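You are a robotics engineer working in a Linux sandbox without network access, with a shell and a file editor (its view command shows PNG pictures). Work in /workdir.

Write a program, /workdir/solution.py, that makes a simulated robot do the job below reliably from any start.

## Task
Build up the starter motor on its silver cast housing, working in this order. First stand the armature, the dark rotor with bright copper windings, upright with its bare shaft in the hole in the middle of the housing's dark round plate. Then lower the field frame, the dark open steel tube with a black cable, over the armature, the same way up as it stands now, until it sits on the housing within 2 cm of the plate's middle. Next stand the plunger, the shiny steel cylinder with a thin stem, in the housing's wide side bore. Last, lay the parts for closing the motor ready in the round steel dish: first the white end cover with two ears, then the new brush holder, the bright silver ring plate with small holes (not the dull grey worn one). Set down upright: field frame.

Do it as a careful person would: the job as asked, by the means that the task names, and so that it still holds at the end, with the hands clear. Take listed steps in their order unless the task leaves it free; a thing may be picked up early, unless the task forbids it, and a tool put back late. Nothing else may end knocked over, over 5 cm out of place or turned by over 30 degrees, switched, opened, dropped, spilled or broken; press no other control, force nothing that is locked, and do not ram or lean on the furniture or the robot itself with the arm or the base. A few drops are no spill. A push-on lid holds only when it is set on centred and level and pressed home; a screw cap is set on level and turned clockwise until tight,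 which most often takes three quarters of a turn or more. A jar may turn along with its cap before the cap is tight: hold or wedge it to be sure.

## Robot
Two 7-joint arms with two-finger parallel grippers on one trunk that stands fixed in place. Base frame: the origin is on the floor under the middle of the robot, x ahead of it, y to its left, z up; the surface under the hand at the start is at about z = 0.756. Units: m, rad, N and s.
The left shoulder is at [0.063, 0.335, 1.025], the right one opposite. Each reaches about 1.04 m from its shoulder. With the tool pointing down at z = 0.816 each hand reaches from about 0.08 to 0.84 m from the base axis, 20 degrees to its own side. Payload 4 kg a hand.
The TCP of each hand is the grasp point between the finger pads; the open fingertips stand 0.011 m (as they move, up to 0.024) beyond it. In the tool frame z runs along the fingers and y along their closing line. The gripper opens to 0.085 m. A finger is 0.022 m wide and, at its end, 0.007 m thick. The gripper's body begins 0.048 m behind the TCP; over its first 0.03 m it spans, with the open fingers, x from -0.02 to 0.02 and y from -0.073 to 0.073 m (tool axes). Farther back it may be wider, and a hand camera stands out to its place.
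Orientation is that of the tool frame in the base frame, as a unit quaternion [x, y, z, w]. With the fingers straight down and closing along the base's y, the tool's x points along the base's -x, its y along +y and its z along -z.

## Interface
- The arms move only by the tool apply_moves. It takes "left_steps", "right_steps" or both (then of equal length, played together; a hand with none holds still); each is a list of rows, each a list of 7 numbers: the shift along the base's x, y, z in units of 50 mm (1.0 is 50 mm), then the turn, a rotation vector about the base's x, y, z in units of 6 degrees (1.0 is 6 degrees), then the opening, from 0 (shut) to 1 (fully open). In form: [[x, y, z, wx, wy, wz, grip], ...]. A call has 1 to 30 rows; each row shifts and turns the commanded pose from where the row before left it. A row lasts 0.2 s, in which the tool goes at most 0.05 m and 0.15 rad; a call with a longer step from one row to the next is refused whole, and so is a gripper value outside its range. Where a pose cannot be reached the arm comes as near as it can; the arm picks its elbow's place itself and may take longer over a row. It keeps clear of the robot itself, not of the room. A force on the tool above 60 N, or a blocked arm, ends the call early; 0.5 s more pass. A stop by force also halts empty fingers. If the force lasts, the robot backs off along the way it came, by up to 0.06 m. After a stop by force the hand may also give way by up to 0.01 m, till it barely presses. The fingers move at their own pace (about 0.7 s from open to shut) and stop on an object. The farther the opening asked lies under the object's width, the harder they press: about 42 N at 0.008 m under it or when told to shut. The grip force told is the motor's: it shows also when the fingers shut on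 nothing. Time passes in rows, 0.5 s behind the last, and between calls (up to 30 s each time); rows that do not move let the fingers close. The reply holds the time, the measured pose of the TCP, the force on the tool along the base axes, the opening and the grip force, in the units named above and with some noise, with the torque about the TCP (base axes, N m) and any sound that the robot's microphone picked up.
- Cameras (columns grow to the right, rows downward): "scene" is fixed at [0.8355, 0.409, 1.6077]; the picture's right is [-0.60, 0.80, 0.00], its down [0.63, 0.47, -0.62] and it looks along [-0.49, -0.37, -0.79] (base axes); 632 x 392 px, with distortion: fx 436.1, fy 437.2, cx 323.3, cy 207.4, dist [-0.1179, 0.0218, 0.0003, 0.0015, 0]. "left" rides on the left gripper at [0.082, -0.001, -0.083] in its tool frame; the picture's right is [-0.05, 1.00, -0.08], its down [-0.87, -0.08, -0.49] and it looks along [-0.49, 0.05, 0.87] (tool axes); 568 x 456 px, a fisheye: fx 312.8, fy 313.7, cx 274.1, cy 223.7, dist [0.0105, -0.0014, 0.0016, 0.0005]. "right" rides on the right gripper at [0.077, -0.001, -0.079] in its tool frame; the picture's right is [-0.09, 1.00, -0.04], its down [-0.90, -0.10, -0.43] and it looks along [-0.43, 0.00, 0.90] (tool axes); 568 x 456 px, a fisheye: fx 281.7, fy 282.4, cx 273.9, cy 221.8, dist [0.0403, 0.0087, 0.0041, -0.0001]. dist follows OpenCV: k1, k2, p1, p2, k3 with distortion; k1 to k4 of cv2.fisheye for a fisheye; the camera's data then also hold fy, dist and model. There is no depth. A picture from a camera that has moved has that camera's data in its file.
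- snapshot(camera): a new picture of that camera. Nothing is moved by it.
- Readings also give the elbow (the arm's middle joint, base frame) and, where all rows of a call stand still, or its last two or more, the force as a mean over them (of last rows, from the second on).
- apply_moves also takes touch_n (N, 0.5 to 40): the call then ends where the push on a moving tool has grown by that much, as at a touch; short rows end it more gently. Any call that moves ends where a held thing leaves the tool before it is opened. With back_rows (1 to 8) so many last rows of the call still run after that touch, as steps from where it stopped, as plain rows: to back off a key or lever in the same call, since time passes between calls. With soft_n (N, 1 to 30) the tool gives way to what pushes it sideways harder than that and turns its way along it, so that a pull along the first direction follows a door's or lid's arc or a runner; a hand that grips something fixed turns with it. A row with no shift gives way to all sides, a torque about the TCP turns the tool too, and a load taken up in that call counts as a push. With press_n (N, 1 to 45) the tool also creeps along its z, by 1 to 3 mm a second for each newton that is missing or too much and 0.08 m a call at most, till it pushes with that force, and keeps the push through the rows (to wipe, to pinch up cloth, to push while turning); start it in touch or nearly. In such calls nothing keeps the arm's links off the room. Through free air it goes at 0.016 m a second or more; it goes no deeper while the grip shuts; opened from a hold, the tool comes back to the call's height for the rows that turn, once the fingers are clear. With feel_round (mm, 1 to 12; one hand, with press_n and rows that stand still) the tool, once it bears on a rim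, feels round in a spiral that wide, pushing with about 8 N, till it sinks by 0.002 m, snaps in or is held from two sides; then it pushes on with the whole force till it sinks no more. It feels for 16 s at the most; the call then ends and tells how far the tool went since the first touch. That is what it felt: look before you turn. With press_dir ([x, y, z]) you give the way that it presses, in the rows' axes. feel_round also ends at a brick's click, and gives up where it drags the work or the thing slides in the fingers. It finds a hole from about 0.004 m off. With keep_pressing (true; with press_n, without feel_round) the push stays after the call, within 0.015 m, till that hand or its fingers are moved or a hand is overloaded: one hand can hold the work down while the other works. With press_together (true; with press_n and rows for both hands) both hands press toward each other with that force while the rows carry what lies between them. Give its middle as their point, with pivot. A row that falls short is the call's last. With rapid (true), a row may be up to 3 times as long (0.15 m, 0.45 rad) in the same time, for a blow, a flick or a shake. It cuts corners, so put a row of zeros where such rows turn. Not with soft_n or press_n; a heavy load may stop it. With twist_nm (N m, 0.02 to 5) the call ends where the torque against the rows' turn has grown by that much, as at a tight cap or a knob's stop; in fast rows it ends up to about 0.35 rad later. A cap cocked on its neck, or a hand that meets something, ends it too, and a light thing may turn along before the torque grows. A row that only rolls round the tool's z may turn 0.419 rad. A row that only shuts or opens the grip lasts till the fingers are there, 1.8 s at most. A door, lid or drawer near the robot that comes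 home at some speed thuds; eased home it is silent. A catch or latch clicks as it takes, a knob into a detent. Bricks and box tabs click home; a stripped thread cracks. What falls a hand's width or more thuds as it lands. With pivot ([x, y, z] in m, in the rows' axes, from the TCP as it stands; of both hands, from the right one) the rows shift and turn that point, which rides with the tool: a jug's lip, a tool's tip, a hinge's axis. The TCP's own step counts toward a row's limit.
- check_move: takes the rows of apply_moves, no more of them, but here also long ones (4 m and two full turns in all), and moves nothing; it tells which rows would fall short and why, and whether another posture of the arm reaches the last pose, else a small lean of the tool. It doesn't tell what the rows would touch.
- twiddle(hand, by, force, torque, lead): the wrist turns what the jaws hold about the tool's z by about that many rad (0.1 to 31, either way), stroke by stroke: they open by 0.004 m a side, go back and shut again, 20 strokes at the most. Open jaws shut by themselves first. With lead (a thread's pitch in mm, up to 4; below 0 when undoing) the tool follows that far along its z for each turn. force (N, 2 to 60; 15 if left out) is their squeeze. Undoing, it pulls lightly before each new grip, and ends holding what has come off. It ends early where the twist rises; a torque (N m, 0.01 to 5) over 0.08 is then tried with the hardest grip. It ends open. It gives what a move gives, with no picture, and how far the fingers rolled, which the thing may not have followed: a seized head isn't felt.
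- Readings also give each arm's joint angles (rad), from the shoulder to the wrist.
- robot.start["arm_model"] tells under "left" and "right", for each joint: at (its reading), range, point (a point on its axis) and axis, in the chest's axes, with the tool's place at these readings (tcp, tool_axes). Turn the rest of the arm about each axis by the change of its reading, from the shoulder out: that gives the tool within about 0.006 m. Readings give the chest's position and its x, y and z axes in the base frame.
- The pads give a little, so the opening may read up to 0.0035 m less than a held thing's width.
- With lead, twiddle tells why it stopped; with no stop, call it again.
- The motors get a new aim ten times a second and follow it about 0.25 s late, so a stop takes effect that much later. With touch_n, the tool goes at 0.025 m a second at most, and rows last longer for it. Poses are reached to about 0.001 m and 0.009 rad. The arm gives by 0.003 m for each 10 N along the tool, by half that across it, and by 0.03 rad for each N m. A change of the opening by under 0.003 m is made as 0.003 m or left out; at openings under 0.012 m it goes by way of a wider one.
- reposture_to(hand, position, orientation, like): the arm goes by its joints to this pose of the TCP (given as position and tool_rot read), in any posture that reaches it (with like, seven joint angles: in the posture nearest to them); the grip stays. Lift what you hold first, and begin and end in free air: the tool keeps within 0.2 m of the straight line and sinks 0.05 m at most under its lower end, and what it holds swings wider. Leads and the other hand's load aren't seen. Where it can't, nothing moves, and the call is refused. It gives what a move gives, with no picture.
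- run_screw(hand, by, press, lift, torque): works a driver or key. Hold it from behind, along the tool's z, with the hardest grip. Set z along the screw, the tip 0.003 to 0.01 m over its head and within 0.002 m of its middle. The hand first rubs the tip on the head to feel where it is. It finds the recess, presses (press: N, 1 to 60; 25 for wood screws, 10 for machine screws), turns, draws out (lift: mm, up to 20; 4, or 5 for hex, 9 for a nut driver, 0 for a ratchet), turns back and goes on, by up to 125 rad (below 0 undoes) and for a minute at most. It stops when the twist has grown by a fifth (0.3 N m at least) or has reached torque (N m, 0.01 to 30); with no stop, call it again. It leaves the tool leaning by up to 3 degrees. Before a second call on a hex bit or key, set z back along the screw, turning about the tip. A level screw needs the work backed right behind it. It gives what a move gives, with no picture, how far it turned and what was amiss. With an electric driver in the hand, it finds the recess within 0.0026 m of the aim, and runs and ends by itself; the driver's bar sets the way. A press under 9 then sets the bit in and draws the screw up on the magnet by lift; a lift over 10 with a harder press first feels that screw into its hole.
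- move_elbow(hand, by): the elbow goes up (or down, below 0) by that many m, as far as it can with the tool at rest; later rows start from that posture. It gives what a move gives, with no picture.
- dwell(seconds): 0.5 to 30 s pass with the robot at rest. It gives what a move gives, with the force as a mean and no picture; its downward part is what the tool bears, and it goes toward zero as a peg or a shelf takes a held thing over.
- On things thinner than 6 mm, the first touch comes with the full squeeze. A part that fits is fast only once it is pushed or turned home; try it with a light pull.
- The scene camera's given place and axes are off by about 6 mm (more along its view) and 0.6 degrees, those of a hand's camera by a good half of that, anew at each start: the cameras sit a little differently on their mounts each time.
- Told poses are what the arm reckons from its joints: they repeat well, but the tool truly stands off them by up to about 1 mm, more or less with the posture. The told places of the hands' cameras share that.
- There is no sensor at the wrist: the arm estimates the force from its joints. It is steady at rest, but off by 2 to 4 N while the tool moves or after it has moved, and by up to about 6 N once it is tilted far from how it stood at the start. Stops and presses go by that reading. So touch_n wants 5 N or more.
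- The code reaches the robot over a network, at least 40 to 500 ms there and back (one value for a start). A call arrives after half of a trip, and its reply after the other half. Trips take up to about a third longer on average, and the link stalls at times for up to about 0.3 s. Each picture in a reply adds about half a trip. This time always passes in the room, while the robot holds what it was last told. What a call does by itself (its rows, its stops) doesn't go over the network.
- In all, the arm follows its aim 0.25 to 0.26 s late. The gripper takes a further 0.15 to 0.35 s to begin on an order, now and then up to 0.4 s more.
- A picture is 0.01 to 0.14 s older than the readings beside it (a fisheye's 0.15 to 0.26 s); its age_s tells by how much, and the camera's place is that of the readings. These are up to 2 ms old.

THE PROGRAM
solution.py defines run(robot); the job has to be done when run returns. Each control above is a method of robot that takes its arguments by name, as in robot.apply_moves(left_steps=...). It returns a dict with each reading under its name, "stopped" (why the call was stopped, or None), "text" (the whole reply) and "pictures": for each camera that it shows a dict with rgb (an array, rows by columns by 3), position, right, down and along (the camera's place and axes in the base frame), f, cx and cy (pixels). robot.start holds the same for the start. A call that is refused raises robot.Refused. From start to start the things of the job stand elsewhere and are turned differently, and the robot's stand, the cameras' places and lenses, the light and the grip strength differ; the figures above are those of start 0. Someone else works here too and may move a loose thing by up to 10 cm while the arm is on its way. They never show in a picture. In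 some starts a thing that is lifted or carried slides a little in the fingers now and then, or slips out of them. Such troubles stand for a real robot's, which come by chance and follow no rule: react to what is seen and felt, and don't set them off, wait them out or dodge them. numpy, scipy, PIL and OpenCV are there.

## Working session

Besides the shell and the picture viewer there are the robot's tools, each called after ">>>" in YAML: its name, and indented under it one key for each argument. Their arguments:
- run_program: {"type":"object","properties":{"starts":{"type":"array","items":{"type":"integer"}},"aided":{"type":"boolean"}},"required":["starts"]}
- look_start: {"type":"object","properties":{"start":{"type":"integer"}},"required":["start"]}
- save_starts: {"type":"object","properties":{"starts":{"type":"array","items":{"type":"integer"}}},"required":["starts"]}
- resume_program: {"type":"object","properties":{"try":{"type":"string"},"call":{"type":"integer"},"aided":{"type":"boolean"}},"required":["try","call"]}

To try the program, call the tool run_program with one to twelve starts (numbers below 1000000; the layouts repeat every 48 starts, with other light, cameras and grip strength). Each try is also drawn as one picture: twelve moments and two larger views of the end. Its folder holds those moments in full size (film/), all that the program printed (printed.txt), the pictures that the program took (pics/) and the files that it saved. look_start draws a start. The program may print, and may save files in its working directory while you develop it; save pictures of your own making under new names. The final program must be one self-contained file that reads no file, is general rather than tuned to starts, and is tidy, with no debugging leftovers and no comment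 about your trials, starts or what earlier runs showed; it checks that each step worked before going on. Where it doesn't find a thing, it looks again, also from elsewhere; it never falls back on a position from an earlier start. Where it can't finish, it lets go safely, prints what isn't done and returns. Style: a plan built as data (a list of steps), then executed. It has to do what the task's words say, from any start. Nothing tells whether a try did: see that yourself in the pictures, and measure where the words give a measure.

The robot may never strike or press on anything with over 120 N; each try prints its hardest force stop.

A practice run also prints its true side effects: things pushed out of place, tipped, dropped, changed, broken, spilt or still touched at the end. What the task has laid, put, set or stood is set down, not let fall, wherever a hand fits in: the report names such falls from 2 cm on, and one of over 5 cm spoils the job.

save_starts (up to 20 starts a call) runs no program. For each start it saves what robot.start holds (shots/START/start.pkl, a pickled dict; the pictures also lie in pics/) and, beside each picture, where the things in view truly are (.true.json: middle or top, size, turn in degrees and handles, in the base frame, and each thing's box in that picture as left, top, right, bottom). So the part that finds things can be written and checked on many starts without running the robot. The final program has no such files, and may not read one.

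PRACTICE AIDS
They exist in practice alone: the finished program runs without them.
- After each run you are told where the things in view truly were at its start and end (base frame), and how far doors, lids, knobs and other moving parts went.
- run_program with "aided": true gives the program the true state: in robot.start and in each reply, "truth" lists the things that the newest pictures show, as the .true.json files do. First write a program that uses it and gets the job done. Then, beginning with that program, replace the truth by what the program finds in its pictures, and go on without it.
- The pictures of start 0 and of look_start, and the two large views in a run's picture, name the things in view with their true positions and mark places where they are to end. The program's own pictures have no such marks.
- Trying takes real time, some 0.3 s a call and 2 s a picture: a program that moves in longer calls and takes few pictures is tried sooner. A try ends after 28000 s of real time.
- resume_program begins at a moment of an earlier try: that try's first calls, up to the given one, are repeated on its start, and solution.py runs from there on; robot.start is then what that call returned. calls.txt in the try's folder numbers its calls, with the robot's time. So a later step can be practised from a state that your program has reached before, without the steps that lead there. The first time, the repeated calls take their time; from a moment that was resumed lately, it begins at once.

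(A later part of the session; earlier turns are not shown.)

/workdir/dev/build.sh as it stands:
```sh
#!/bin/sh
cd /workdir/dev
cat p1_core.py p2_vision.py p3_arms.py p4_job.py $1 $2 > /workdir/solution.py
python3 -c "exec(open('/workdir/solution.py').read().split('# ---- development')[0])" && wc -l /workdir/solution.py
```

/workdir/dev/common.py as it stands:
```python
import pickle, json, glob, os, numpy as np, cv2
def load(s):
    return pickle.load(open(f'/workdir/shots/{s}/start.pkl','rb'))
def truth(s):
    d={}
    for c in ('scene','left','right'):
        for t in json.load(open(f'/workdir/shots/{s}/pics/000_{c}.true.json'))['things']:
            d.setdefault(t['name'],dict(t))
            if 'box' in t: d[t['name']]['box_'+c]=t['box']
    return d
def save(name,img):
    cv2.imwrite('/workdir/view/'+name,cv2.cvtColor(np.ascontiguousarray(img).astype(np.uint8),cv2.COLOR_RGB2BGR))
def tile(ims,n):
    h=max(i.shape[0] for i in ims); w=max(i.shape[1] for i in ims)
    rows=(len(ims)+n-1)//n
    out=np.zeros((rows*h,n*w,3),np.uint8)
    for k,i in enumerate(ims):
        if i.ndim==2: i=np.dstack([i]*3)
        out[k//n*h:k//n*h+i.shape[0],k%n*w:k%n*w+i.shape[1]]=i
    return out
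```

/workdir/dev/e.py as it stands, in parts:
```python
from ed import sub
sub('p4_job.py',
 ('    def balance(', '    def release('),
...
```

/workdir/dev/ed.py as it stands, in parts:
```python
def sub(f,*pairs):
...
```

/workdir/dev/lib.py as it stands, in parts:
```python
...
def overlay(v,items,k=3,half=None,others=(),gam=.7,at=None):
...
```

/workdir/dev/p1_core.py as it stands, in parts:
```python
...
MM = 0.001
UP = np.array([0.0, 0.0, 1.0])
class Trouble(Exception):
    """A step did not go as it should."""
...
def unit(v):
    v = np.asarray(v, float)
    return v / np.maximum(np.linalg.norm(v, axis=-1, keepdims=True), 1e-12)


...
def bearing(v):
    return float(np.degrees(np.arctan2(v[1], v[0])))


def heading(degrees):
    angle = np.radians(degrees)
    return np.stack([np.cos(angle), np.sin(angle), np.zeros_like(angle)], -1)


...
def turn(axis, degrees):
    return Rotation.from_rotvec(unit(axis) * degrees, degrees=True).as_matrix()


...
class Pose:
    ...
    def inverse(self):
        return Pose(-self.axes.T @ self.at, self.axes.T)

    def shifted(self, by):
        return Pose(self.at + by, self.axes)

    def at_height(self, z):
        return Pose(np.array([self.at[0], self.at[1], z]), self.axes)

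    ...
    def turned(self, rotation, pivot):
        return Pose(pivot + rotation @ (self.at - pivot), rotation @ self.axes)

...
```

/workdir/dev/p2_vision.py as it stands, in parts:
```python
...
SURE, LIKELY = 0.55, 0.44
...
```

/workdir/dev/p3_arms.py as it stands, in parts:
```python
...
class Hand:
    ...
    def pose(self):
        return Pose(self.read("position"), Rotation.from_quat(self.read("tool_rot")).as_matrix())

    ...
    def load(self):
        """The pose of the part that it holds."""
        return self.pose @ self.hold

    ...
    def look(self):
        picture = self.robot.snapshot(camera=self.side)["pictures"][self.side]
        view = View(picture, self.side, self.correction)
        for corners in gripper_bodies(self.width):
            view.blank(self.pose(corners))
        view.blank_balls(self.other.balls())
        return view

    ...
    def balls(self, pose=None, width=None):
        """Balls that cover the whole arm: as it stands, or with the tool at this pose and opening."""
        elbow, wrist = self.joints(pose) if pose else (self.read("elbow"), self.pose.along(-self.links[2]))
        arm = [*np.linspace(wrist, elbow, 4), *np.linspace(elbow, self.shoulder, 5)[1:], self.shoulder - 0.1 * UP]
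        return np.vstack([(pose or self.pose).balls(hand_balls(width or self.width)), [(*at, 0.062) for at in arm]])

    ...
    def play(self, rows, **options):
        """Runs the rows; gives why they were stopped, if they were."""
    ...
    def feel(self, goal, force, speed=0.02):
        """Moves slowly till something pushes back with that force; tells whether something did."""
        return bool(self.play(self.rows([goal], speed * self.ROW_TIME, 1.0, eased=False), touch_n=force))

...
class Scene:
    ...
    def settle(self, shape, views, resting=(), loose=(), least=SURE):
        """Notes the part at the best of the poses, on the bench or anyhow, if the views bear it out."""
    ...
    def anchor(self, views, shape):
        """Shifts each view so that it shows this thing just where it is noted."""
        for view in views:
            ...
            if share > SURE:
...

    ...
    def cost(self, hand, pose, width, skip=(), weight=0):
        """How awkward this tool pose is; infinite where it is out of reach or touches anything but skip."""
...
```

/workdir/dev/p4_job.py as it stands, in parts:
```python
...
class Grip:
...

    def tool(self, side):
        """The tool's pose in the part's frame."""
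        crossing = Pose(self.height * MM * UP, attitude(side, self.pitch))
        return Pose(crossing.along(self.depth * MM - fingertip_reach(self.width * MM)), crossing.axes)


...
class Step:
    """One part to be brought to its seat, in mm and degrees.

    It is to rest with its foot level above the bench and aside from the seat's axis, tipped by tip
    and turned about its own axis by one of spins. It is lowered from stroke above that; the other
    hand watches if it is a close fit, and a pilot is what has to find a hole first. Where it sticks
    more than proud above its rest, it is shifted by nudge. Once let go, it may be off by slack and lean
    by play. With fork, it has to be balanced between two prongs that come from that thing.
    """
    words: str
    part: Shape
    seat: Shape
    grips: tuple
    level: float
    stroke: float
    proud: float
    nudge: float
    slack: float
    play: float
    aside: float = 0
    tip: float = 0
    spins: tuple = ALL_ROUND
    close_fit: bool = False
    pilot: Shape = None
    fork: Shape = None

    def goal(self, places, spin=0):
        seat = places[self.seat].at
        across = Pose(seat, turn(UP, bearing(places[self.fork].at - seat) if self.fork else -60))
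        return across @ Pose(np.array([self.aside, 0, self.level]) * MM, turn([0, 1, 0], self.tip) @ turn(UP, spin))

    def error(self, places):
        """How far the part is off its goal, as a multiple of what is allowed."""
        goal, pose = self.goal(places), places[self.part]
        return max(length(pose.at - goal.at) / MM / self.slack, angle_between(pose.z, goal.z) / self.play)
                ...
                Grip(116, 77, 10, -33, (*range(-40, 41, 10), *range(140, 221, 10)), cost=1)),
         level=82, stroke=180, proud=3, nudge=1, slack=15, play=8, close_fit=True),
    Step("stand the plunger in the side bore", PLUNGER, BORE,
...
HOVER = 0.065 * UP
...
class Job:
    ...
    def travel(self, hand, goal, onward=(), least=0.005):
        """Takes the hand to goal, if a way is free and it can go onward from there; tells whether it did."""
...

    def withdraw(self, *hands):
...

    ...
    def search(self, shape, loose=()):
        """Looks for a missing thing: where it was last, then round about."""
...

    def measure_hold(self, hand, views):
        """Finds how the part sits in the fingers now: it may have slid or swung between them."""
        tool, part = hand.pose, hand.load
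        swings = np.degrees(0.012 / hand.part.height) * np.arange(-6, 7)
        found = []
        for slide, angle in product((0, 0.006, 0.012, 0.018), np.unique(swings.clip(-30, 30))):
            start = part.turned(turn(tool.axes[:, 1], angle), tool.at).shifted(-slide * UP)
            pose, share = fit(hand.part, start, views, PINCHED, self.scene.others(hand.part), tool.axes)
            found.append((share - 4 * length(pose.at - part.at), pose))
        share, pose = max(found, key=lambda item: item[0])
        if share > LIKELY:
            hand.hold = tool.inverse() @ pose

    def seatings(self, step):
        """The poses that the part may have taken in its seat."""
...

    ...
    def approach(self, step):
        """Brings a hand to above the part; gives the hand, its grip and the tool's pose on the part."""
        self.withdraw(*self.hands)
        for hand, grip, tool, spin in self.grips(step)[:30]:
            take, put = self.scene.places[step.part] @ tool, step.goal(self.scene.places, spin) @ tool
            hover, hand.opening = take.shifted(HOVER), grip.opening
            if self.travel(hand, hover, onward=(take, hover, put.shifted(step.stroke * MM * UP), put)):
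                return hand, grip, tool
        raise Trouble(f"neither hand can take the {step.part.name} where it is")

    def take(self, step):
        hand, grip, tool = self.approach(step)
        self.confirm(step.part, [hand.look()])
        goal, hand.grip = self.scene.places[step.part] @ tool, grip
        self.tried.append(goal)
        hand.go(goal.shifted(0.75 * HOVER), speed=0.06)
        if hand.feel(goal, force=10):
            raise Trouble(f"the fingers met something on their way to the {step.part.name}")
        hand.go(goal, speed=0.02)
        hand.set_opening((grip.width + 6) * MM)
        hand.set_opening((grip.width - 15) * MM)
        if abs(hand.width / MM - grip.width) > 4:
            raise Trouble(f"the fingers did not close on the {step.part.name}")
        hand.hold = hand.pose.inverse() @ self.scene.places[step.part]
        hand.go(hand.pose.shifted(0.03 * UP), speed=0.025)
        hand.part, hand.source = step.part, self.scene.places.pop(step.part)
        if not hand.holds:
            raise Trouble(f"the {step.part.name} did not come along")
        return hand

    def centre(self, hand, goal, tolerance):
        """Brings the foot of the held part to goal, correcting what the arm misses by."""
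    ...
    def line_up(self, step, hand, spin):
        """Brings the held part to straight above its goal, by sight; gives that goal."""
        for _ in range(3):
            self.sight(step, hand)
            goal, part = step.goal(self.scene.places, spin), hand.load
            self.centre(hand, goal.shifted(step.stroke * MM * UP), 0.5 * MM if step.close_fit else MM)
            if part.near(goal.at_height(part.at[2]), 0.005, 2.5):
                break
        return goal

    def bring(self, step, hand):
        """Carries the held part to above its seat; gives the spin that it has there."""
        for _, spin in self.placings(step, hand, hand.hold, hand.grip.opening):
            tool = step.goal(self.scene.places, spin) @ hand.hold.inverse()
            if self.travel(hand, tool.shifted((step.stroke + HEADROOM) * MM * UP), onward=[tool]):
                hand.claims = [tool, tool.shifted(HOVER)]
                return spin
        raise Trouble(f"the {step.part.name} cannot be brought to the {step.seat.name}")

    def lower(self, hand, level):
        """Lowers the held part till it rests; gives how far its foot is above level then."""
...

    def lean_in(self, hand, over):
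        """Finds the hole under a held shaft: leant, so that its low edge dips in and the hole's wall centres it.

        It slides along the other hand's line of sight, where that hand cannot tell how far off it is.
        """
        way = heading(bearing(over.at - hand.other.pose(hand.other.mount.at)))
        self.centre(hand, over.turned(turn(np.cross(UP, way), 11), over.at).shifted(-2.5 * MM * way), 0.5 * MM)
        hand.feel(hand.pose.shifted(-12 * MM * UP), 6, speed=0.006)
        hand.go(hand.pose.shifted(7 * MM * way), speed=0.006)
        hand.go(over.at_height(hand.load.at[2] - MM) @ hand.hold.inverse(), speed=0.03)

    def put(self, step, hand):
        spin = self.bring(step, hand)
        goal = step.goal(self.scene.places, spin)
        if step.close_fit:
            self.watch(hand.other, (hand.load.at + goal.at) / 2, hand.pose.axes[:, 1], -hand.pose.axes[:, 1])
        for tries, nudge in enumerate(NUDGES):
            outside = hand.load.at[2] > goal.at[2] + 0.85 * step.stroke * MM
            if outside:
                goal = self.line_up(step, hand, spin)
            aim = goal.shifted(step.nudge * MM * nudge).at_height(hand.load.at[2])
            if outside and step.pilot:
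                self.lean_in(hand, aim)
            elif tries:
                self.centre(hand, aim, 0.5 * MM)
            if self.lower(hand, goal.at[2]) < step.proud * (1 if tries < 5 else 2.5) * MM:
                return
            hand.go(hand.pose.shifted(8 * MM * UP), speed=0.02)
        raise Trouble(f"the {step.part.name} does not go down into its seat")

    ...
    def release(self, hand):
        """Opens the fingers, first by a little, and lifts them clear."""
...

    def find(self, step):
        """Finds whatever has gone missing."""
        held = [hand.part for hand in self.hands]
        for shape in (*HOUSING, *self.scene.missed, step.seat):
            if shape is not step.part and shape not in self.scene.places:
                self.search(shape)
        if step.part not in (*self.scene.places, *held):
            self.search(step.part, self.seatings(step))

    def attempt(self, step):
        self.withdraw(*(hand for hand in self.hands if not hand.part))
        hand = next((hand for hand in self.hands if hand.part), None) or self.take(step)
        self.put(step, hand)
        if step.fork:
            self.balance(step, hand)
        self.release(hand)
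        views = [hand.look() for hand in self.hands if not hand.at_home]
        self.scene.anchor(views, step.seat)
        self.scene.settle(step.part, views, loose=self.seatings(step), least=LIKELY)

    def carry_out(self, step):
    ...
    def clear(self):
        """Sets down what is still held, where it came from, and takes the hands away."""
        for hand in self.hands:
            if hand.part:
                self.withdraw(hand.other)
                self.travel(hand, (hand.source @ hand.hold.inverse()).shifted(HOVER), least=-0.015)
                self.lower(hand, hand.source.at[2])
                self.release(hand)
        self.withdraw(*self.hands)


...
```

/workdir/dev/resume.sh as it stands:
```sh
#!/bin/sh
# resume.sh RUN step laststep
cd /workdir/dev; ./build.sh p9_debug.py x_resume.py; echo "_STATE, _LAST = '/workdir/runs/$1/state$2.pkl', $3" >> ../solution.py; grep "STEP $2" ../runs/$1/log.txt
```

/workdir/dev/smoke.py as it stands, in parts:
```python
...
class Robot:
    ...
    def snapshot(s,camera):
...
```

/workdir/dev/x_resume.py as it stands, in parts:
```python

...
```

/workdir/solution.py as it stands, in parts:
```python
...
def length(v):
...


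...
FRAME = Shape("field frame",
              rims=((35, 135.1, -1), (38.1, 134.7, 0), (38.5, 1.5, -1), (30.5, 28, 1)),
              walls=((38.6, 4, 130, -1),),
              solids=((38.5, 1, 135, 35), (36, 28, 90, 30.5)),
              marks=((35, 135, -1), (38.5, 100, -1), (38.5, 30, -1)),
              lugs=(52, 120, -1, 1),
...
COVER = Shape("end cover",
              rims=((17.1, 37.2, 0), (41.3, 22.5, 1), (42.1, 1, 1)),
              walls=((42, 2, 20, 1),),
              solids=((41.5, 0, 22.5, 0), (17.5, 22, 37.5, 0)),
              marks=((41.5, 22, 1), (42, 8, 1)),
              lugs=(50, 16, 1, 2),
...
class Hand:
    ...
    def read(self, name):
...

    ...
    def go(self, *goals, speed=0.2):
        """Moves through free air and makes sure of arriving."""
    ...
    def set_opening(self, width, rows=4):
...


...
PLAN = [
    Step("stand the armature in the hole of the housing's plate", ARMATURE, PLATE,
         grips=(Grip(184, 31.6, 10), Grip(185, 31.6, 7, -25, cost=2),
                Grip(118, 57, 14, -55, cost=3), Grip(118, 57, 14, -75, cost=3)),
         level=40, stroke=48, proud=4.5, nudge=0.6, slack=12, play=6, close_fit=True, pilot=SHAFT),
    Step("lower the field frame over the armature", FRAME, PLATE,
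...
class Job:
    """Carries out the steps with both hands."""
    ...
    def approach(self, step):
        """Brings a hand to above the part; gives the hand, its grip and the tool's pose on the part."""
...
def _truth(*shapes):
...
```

```bash
cd /workdir/dev; cat > e1.py <<'E'
from ed import sub
sub('p4_job.py',
'''    def measure_hold(self, hand, views):''',
'''    def views_of(self, shape):
        """New views from the hands that are at work, brought in line with where this thing is noted."""
        views = [hand.look() for hand in self.hands if not hand.at_home]
        self.scene.anchor(views, shape)
        return views

    def measure_hold(self, hand, views):''',
'''            self.centre(hand, goal.shifted(step.stroke * MM * UP), 0.5 * MM if step.close_fit else MM)
''',
'''            over = goal.shifted(step.stroke * MM * UP)
            if hand.feel(over @ hand.hold.inverse(), force=12):  # it hangs lower in the fingers than it seemed
                hand.hold = hand.pose.inverse() @ hand.load.at_height(over.at[2] - 6 * MM)
            self.centre(hand, over, 0.5 * MM if step.close_fit else MM)
''',
'''                hand.claims = [tool, tool.shifted(HOVER)]
                return spin
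        raise Trouble(f"the {step.part.name} cannot be brought to the {step.seat.name}")
''',
'''                if not hand.grip.fits(hand.width):
                    break
                hand.claims = [tool, tool.shifted(HOVER)]
                return spin
        self.set_back(hand)
        raise Trouble(f"the {step.part.name} could not be brought to the {step.seat.name} as it was held")
''',
('''    def lean_in(self, hand, over):''','''        self.centre(hand, over.turned'''),
'''    def lean_in(self, hand, over):
        """Finds the hole under a held shaft: leant, so that its low edge dips in and the hole's wall centres it.

        It leans and slides along the fingers' closing line, the one way in which it cannot swing between them.
        """
        ways = heading(bearing(hand.pose.axes[:, 1]) + np.array([0, 180]))
        leans = [(way, over.turned(turn(np.cross(UP, way), 11), over.at).shifted(-2.5 * MM * way)) for way in ways]
        way, leant = min(leans, key=lambda lean: self.scene.cost(hand, lean[1] @ hand.hold.inverse(), hand.width))
''',
'''        self.centre(hand, over.turned(turn(np.cross(UP, way), 11), over.at).shifted(-2.5 * MM * way), 0.5 * MM)
''','''        self.centre(hand, leant, 0.5 * MM)
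''',
'''            if self.lower(hand, goal.at[2]) < step.proud * (1 if tries < 5 else 2.5) * MM:
                return
''',
'''            if self.lower(hand, goal.at[2]) > step.proud * MM and not outside:
                self.measure_hold(hand, self.views_of(step.seat))
            if hand.load.at[2] - goal.at[2] < step.proud * (1 if tries < 5 else 2.5) * MM:
                return
''',
'''    def find(self, step):''',
'''    def set_back(self, hand):
        """Sets the held part down where it came from."""
        self.withdraw(hand.other)
        self.travel(hand, (hand.source @ hand.hold.inverse()).shifted(HOVER), least=-0.015)
        self.lower(hand, hand.source.at[2])
        self.release(hand)

    def find(self, step):''',
'''        views = [hand.look() for hand in self.hands if not hand.at_home]
        self.scene.anchor(views, step.seat)
        self.scene.settle(step.part, views, loose=self.seatings(step), least=LIKELY)
''',
'''        self.scene.settle(step.part, self.views_of(step.seat), loose=self.seatings(step), least=LIKELY)
''',
('''        """Sets down what is still held, where it came from''','''        self.withdraw(*self.hands)


def run'''),
'''        """Sets down what is still held and takes the hands away."""
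        for hand in self.hands:
            if hand.part:
                self.set_back(hand)
''',
'''        if abs(hand.width / MM - grip.width) > 4:''','''        if not grip.fits(hand.width):''',
'''    def tool(self, side):''',
'''    def fits(self, width):
        return abs(width / MM - self.width) < 4

    def tool(self, side):''')
E
python e1.py; cat ed.py; grep -n "def lean_in" -A16 p4_job.py; grep -n "def clear" -A8 p4_job.py
```

```text
def sub(f,*pairs):
    s=open('/workdir/dev/'+f).read()
    for a,b in zip(pairs[::2],pairs[1::2]):
        if isinstance(a,tuple):
            assert s.count(a[0])==1,(s.count(a[0]),a[0]);i=s.index(a[0]);j=s.index(a[1],i) if a[1] else len(s);s=s[:i]+b+s[j:]
        else:
            assert s.count(a)==1,(s.count(a),a);s=s.replace(a,b)
    open('/workdir/dev/'+f,'w').write(s)
346:    def lean_in(self, hand, over):
347-        """Finds the hole under a held shaft: leant, so that its low edge dips in and the hole's wall centres it.
348-
349-        It leans and slides along the fingers' closing line, the one way in which it cannot swing between them.
350-        """
351-        ways = heading(bearing(hand.pose.axes[:, 1]) + np.array([0, 180]))
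352-        leans = [(way, over.turned(turn(np.cross(UP, way), 11), over.at).shifted(-2.5 * MM * way)) for way in ways]
353-        way, leant = min(leans, key=lambda lean: self.scene.cost(hand, lean[1] @ hand.hold.inverse(), hand.width))
354-        self.centre(hand, leant, 0.5 * MM)
355-        hand.feel(hand.pose.shifted(-12 * MM * UP), 6, speed=0.006)
356-        hand.go(hand.pose.shifted(7 * MM * way), speed=0.006)
357-        hand.go(over.at_height(hand.load.at[2] - MM) @ hand.hold.inverse(), speed=0.03)
358-
359-    def put(self, step, hand):
360-        spin = self.bring(step, hand)
361-        goal = step.goal(self.scene.places, spin)
362-        if step.close_fit:
446:    def clear(self):
447-        """Sets down what is still held and takes the hands away."""
448-        for hand in self.hands:
449-            if hand.part:
450-                self.set_back(hand)
451-        self.withdraw(*self.hands)
452-
453-
454-def run(robot):
```

```bash
cd /workdir/dev; ./resume.sh 028_start5 1 1; cat >> ../solution.py <<'E'
def _exp(j, step):
    hand, grip, tool = j.approach(step)
    goal = j.scene.places[step.part] @ tool
    hand.go(goal, speed=0.04)
    hand.set_opening((grip.width - 15) * MM)
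    way = -j.scene.places[FRAME].axes[:, 0]
    hand.go(hand.pose.shifted(0.004 * UP), speed=0.02)
    for k in range(5):
        hand.go(hand.pose.shifted(0.015 * way), speed=0.02)
        hand.readings.update(hand.robot.snapshot(camera='scene')); _truth(COVER, FRAME)
    for k in range(6):
        hand.go(hand.pose.shifted(0.015 * UP), speed=0.02)
        hand.readings.update(hand.robot.snapshot(camera='scene')); _truth(COVER, FRAME)
        hand.robot.dwell(seconds=5)
        hand.readings.update(hand.robot.snapshot(camera='scene')); _truth(COVER)
    raise KeyError
Job.attempt = _exp
E
```

```text
1406 /workdir/solution.py
 140.2 STEP 1 field frame call 67
```

>>> resume_program:
  try: "028_start5"
  call: 67
  aided: true

```text
start 5: the program ran to its end; ended at 222 s after 46 calls; force stops 0; side effects: end cover tipped; field frame is still touched; picture: runs/029_start5/film.png
truly, at the start (base frame, m): armature middle [0.628, -0.272, 0.858], turned -54.0 degrees; housing bearing bore top [0.577, -0.117, 0.792], turned -88.0 degrees; field frame middle [0.601, 0.161, 0.82], turned 116.0 degrees; field frame seat top [0.577, -0.117, 0.834], turned -88.0 degrees; solenoid plunger middle [0.448, -0.218, 0.764], turned -86.0 degrees; plunger bore top [0.529, -0.012, 0.77], turned -88.0 degrees; end cover middle [0.642, 0.302, 0.772], turned -93.0 degrees; screw dish top [0.43, 0.382, 0.766], turned 96.0 degrees; brush holder middle [0.441, 0.103, 0.762], turned 50.0 degrees; drive housing middle [0.557, -0.071, 0.795], turned -88.0 degrees; number two carbon brush middle [0.425, 0.117, 0.761], slid to -0.0 (shut 0.0, open 0.007); number one carbon brush middle [0.455, 0.119, 0.761], slid to -0.0 (shut 0.0, open 0.007); steel parts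 dish middle [0.43, 0.382, 0.773], turned 96.0 degrees; field lead middle [0.616, 0.224, 0.794]
truly, at the end (base frame, m): armature middle [0.577, -0.118, 0.898], turned -9.0 degrees; housing bearing bore top [0.577, -0.117, 0.792], turned -88.0 degrees; field frame middle [0.606, 0.087, 0.912], turned 120.0 degrees; field frame seat top [0.577, -0.117, 0.834], turned -88.0 degrees; solenoid plunger middle [0.448, -0.218, 0.764], turned -86.0 degrees; plunger bore top [0.529, -0.012, 0.77], turned -88.0 degrees; end cover middle [0.846, 0.515, 0.771], turned -142.0 degrees; screw dish top [0.43, 0.382, 0.766], turned 96.0 degrees; brush holder middle [0.441, 0.103, 0.762], turned 50.0 degrees; field lead middle [0.616, 0.152, 0.886]; shift lever middle [0.533, -0.022, 0.787], turned to -0.0 degrees (shut 0.0, open 25.0); drive housing middle [0.557, -0.071, 0.795], turned -88.0 degrees; number one carbon brush middle [0.455, 0.119, 0.761], slid to -0.0 (shut 0.0, open 0.007); number two carbon brush middle [0.425, 0.117, 0.761], slid to -0.0 (shut 0.0, open 0.007); steel parts dish middle [0.43, 0.382, 0.773], turned 96.0 degrees; six by eighty-five millimetre hex bolt middle [0.782, -0.277, 0.756], turned 79.0 degrees
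truly, parts that move: number two carbon brush slides from 0 (shut) to 7 (open) mm: -0 at the start, -0 to -0 on the way, -0 at the end; number one carbon brush slides from 0 (shut) to 7 (open) mm: -0 at the start, -0 to -0 on the way, -0 at the end; empty pail handle turns from 0 (shut) to 236 (open) degrees: -0 at the start, -0 to -0 on the way, -0 at the end; shift lever turns from 0 (shut) to 25 (open) degrees: -0 at the start, -0 to -0 on the way, -0 at the end; number three carbon brush slides from 0 (shut) to 7 (open) mm: -0 at the start, -0 to -0 on the way, -0 at the end
done: stand the armature in the hole of the housing's plate
File "solution.py", line 1386, in run
    _run(_Counted(robot))
    ~~~~^^^^^^^^^^^^^^^^^
  File "solution.py", line 1405, in _resume
    _run0(robot)
    ~~~~~^^^^^^^
  File "solution.py", line 1310, in run
    job.carry_out(open_steps[0])
    ~~~~~~~~~~~~~^^^^^^^^^^^^^^^
  File "solution.py", line 1339, in g
    t = _time.process_time(); r = f(*a, **k); _D['dt'] = _time.process_time() - t
                                  ~^^^^^^^^^
  File "solution.py", line 1289, in carry_out
    self.attempt(step)
    ~~~~~~~~~~~~^^^^^^
  File "solution.py", line 1423, in _exp
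    raise KeyError
KeyError
```

```bash
cd /workdir/dev; grep "TRUTH end\| l [0-9]" ../runs/029_start5/log.txt | sed 's/  */ /g; s/\[ /[/g; s/z\[[^]]*\]//' | tail -32 | cut -c1-110
```

```text
 155.8 l 17 [602.7 151.2 924.4]  x43 F [1.2 1.7 0.5] w85.2 e12/56 
 158.8 l 12 [602.5 152.6 860.1]  x43 F [0.7 -1.2 -0.3] w85.2 e14/52 
 160.6 l 4 [602.6 152.2 860.3]  x43 F [2. -1.5 -0.3] w78.0 e14/52 
 162.2 l 5 [602.6 152.2 860.4]  x43 F [0.6 -3.9 -7.9] w78.0 e13/52 
 164.2 l 7 [604.5 137.8 860.5]  x43 F [2.6 1. -12.4] w78.0 e13/52 
 164.2 TRUTH end cover [0.639, 0.292, 0.772] -91.0 1 [0.752, 0.792]
 166.4 l 7 [604.6 123.6 860.6]  x43 F [2. 3.1 -12.6] w78.0 e13/51 
 166.4 TRUTH end cover [0.636, 0.278, 0.772] -90.0 1 [0.752, 0.793]
 168.6 l 7 [606.3 108.7 863. ]  x43 F [3.3 3.1 -6.8] w76.8 e12/51 thud
 168.6 TRUTH end cover [0.866, 0.502, 0.794] -164.0 127 [0.731, 0.856]
 170.8 l 7 [607.1 93.9 863.2]  x44 F [-0.1 3.6 -6.8] w77.2 e12/51 
 170.8 TRUTH end cover [0.846, 0.515, 0.771] -142.0 180 [0.752, 0.79]
 173.0 l 7 [607.3 79.9 863.2]  x44 F [1.4 4.1 -4.5] w76.8 e12/50 
 173.0 TRUTH end cover [0.846, 0.515, 0.771] -142.0 180 [0.752, 0.79]
 175.9 l 7 [607.3 78.4 879.6]  x43 F [1.7 1.1 -15.5] w76.8 e11/51 
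 175.9 TRUTH end cover [0.846, 0.515, 0.771] -142.0 180 [0.752, 0.79]
 175.9 TRUTH end cover [0.846, 0.515, 0.771] -142.0 180 [0.752, 0.79]
 183.8 l 7 [606.8 78.3 894.6]  x43 F [3.4 1.4 -17.4] w76.8 e11/52 
 183.8 TRUTH end cover [0.846, 0.515, 0.771] -142.0 180 [0.752, 0.79]
 183.8 TRUTH end cover [0.846, 0.515, 0.771] -142.0 180 [0.752, 0.79]
 191.8 l 7 [607.5 77.7 909.6]  x43 F [1.8 0.8 -18. ] w76.8 e11/53 
 191.8 TRUTH end cover [0.846, 0.515, 0.771] -142.0 180 [0.752, 0.79]
 191.8 TRUTH end cover [0.846, 0.515, 0.771] -142.0 180 [0.752, 0.79]
 199.8 l 7 [607.1 77.7 924.6]  x43 F [1.9 0.1 -16.3] w76.8 e11/54 
 199.8 TRUTH end cover [0.846, 0.515, 0.771] -142.0 180 [0.752, 0.79]
 199.8 TRUTH end cover [0.846, 0.515, 0.771] -142.0 180 [0.752, 0.79]
 207.7 l 7 [606.6 78.1 939.6]  x43 F [0.9 1.8 -16.1] w76.8 e10/54 
 207.7 TRUTH end cover [0.846, 0.515, 0.771] -142.0 180 [0.752, 0.79]
 207.7 TRUTH end cover [0.846, 0.515, 0.771] -142.0 180 [0.752, 0.79]
 215.7 l 7 [607.3 77.7 954.7]  x43 F [2. 0.6 -16.5] w76.8 e10/55 
 215.7 TRUTH end cover [0.846, 0.515, 0.771] -142.0 180 [0.752, 0.79]
 215.7 TRUTH end cover [0.846, 0.515, 0.771] -142.0 180 [0.752, 0.79]
```

```bash
cd /workdir/dev; ./resume.sh 028_start5 1 1; cat >> ../solution.py <<'E'
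def _exp(j, step):
    step = _P3
    PLAN.append(step)
    hand, grip, tool = j.approach(step)
    goal = j.scene.places[step.part] @ tool
    hand.go(goal, speed=0.04)
    hand.set_opening((grip.width - 15) * MM)
    way = j.scene.places[FRAME].axes[:, 0]
    def see():
        hand.look(); hand.readings.update(hand.robot.snapshot(camera='scene')); _truth(COVER, FRAME)
    for k in range(3):
        hand.go(hand.pose.shifted(0.01 * UP), speed=0.02); see()
    for k in range(7):
        hand.go(hand.pose.shifted(0.012 * way), speed=0.02); see()
        if length(hand.read('wrist_force')[:2]) > 9: break
    raise Trouble('x')
_P3 = PLAN[3]
Job.carry_out = lambda j, st: st.part is FRAME and _exp(j, st)
Job.clear = lambda j: None
E
```

```text
1406 /workdir/solution.py
 140.2 STEP 1 field frame call 67
```

>>> resume_program:
  try: "028_start5"
  call: 67
  aided: true

```text
start 5: the program ran to its end; ended at 183 s after 41 calls; force stops 0; side effects: end cover is still touched; picture: runs/030_start5/film.png
truly, at the start (base frame, m): armature middle [0.628, -0.272, 0.858], turned -54.0 degrees; housing bearing bore top [0.577, -0.117, 0.792], turned -88.0 degrees; field frame middle [0.601, 0.161, 0.82], turned 116.0 degrees; field frame seat top [0.577, -0.117, 0.834], turned -88.0 degrees; solenoid plunger middle [0.448, -0.218, 0.764], turned -86.0 degrees; plunger bore top [0.529, -0.012, 0.77], turned -88.0 degrees; end cover middle [0.642, 0.302, 0.772], turned -93.0 degrees; screw dish top [0.43, 0.382, 0.766], turned 96.0 degrees; brush holder middle [0.441, 0.103, 0.762], turned 50.0 degrees; drive housing middle [0.557, -0.071, 0.795], turned -88.0 degrees; number two carbon brush middle [0.425, 0.117, 0.761], slid to -0.0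 (shut 0.0, open 0.007); number one carbon brush middle [0.455, 0.119, 0.761], slid to -0.0 (shut 0.0, open 0.007); steel parts dish middle [0.43, 0.382, 0.773], turned 96.0 degrees; field lead middle [0.616, 0.224, 0.794]
truly, at the end (base frame, m): armature middle [0.577, -0.118, 0.898], turned -9.0 degrees; housing bearing bore top [0.577, -0.117, 0.792], turned -88.0 degrees; field frame middle [0.601, 0.161, 0.82], turned 116.0 degrees; field frame seat top [0.577, -0.117, 0.834], turned -88.0 degrees; solenoid plunger middle [0.448, -0.218, 0.764], turned -86.0 degrees; plunger bore top [0.529, -0.012, 0.77], turned -88.0 degrees; end cover middle [0.638, 0.386, 0.802], turned -93.0 degrees; screw dish top [0.43, 0.382, 0.766], turned 96.0 degrees; brush holder middle [0.441, 0.103, 0.762], turned 50.0 degrees; nut driver middle [0.682, 0.483, 0.768], turned -137.0 degrees; field lead middle [0.615, 0.225, 0.793]; steel parts dish middle [0.43, 0.382, 0.773], turned 96.0 degrees; regulator board middle [0.888, 0.392, 0.756], turned -99.0 degrees; empty pail middle [0.508, 0.654, 0.872], turned 81.0 degrees; six by forty millimetre hex bolt middle [0.922, 0.47, 0.756], turned 125.0 degrees; large impact socket middle [0.948, 0.308, 0.771], turned -74.0 degrees
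truly, parts that move: number two carbon brush slides from 0 (shut) to 7 (open) mm: -0 at the start, -0 to -0 on the way, -0 at the end; number one carbon brush slides from 0 (shut) to 7 (open) mm: -0 at the start, -0 to -0 on the way, -0 at the end; shift lever turns from 0 (shut) to 25 (open) degrees: -0 at the start, -0 to -0 on the way, -0 at the end; number three carbon brush slides from 0 (shut) to 7 (open) mm: -0 at the start, -0 to -0 on the way, -0 at the end
done: stand the armature in the hole of the housing's plate
giving up: x
not done: lower the field frame over the armature
```

```bash
cd /workdir/dev; grep "TRUTH\| l [0-9]" ../runs/030_start5/log.txt | sed 's/  */ /g; s/\[ /[/g; s/z\[[^]]*\]//' | tail -33 | cut -c1-110
```

```text
 155.7 l 16 [641.8 302.1 864.7]  x-3 F [-0.4 0. -0.7] w64.4 e4/56 
 158.7 l 12 [641.4 302.2 799.7]  x-3 F [0.2 -1.7 -1.2] w64.4 e4/53 
 160.9 l 4 [641.5 302.1 800. ]  x-3 F [0.2 -2. -0.9] w36.0 e4/53 
 162.7 l 6 [641.9 302.4 809.8]  x-3 F [2.1 -1.1 -1.1] w36.0 e4/53 
 162.7 TRUTH end cover [0.642, 0.302, 0.782] -93.0 2 [0.761, 0.803]
 162.7 TRUTH field frame [0.601, 0.161, 0.82] 116.0 0 [0.752, 0.887]
 164.9 l 6 [641.8 302.4 819.5]  x-3 F [0.3 -0.2 -1.1] w36.0 e4/54 
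 164.9 TRUTH end cover [0.642, 0.302, 0.792] -93.0 2 [0.771, 0.812]
 164.9 TRUTH field frame [0.601, 0.161, 0.82] 116.0 0 [0.752, 0.887]
 167.0 l 6 [641.6 302.6 829.6]  x-3 F [0.8 -0.9 -3.5] w36.0 e4/54 
 167.0 TRUTH end cover [0.641, 0.302, 0.802] -93.0 2 [0.781, 0.822]
 167.0 TRUTH field frame [0.601, 0.161, 0.82] 116.0 0 [0.752, 0.887]
 169.2 l 6 [641.2 314.4 830. ]  x-3 F [0.2 -1.2 -2. ] w36.0 e4/55 
 169.2 TRUTH end cover [0.641, 0.314, 0.802] -93.0 2 [0.781, 0.823]
 169.2 TRUTH field frame [0.601, 0.161, 0.82] 116.0 0 [0.752, 0.887]
 171.4 l 6 [640.6 326. 829.6]  x-3 F [-0.6 -0.7 -0.9] w36.0 e4/54 
 171.4 TRUTH end cover [0.64, 0.326, 0.802] -93.0 2 [0.781, 0.823]
 171.4 TRUTH field frame [0.601, 0.161, 0.82] 116.0 0 [0.752, 0.887]
 173.6 l 6 [639.7 338.1 829.1]  x-3 F [0.2 -2.9 -1.1] w36.0 e4/55 
 173.6 TRUTH end cover [0.64, 0.338, 0.801] -93.0 2 [0.781, 0.822]
 173.6 TRUTH field frame [0.601, 0.161, 0.82] 116.0 0 [0.752, 0.887]
 175.7 l 6 [640. 350.4 829.3]  x-3 F [1.1 -0.4 -1. ] w36.0 e4/54 
 175.7 TRUTH end cover [0.64, 0.35, 0.801] -93.0 2 [0.781, 0.822]
 175.7 TRUTH field frame [0.601, 0.161, 0.82] 116.0 0 [0.752, 0.887]
 177.9 l 6 [638.9 362.4 829.2]  x-3 F [0.8 1. -0.6] w36.0 e4/54 
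 177.9 TRUTH end cover [0.639, 0.362, 0.801] -93.0 2 [0.781, 0.822]
 177.9 TRUTH field frame [0.601, 0.161, 0.82] 116.0 0 [0.752, 0.887]
 180.1 l 6 [638. 374.2 830. ]  x-3 F [1.5 -0.4 -2.5] w36.0 e4/54 
 180.1 TRUTH end cover [0.638, 0.374, 0.802] -93.0 2 [0.781, 0.822]
 180.1 TRUTH field frame [0.601, 0.161, 0.82] 116.0 0 [0.752, 0.887]
 182.2 l 6 [638.1 386.8 830.1]  x-3 F [0.2 -0.9 -0.6] w36.0 e4/54 
 182.2 TRUTH end cover [0.638, 0.386, 0.802] -93.0 2 [0.781, 0.823]
 182.2 TRUTH field frame [0.601, 0.161, 0.82] 116.0 0 [0.752, 0.887]
```

```bash
cd /workdir/dev; cat > t1.py <<'E'
from lib import *
V=views('030_start5')
ims=[]
for v in V[:8]:
    f=v.places[FRAME]
    ims.append(overlay(v,[],k=2,half=70,at=f([.10,-.024,.01])))
save('a.png',tile(ims,4))
E
python t1.py
```

```text
(no output)
```

View /workdir/view/a.png

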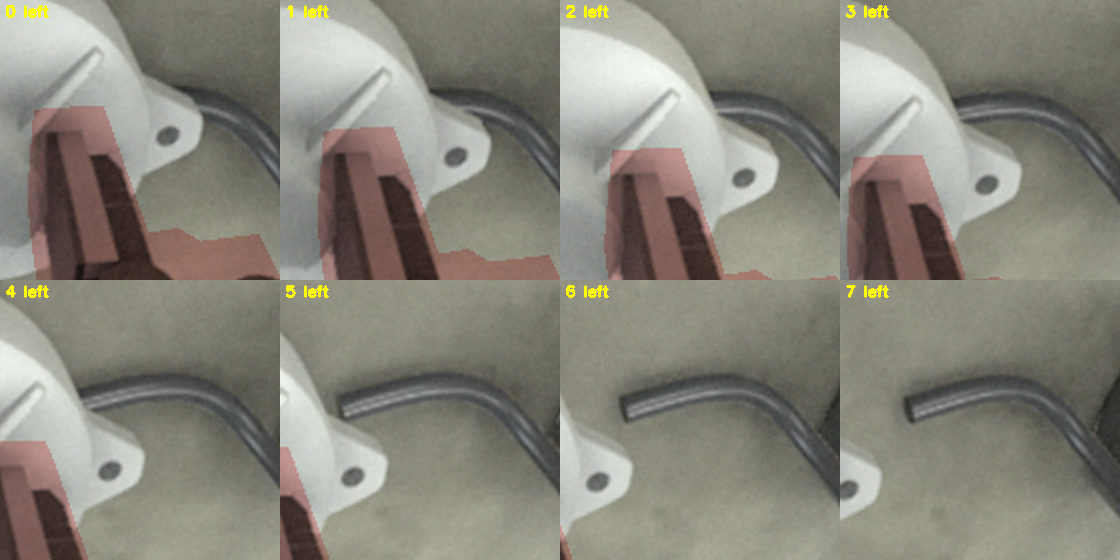

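```bash
cd /workdir/dev; cat > e1.py <<'E'
from ed import sub
sub('p4_job.py',
'''    by play. With fork, it has to be balanced between two prongs that come from that thing.
''','''    by play. With fork, it has to be balanced between two prongs that come from that thing. Its cable
    may be caught under snag.
''',
'''    fork: Shape = None
''','''    fork: Shape = None
    snag: Shape = None
''',
'''slack=15, play=8, close_fit=True),''','''slack=15, play=8, close_fit=True, snag=COVER),''',
'''    def find(self, step):''',
'''    def unsnag(self, step):
        """Sets the snag a little aside if it stands on the part's cable, which would carry it off."""
        cable = self.scene.places[step.part].balls(step.part.lumps)[:, :3]
        away = min((self.scene.places[step.snag].at - cable) * [1, 1, 0], key=length)
        if length(away) < step.snag.radius + 0.008:
            hand = self.take(next(other for other in PLAN if other.part is step.snag))
            hand.source = hand.source.shifted((step.snag.radius + 0.02) * unit(away) - away)
            self.set_back(hand)
            self.search(step.snag)

    def find(self, step):''',
'''        hand = next((hand for hand in self.hands if hand.part), None) or self.take(step)
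''','''        if step.snag and step.part in self.scene.places:
            self.unsnag(step)
        hand = next((hand for hand in self.hands if hand.part), None) or self.take(step)
''')
E
python e1.py; ./build.sh p9_debug.py; python smoke.py 009_start0 2>&1 | tail -3
```

```text
1405 /workdir/solution.py
not done: stand the plunger in the side bore
not done: lay the end cover in the dish
not done: lay the new brush holder in the dish
```

```bash
cd /workdir/dev; cat > e1.py <<'E'
from ed import sub
sub('p4_job.py',
'''                        self.release(hand)
        raise Trouble(f"it did''','''                        self.release(hand)
                    elif hand.part and hand.part is not step.part:
                        self.set_back(hand)
        raise Trouble(f"it did''')
E
python e1.py; ./build.sh p9_debug.py
```

```text
1407 /workdir/solution.py
```

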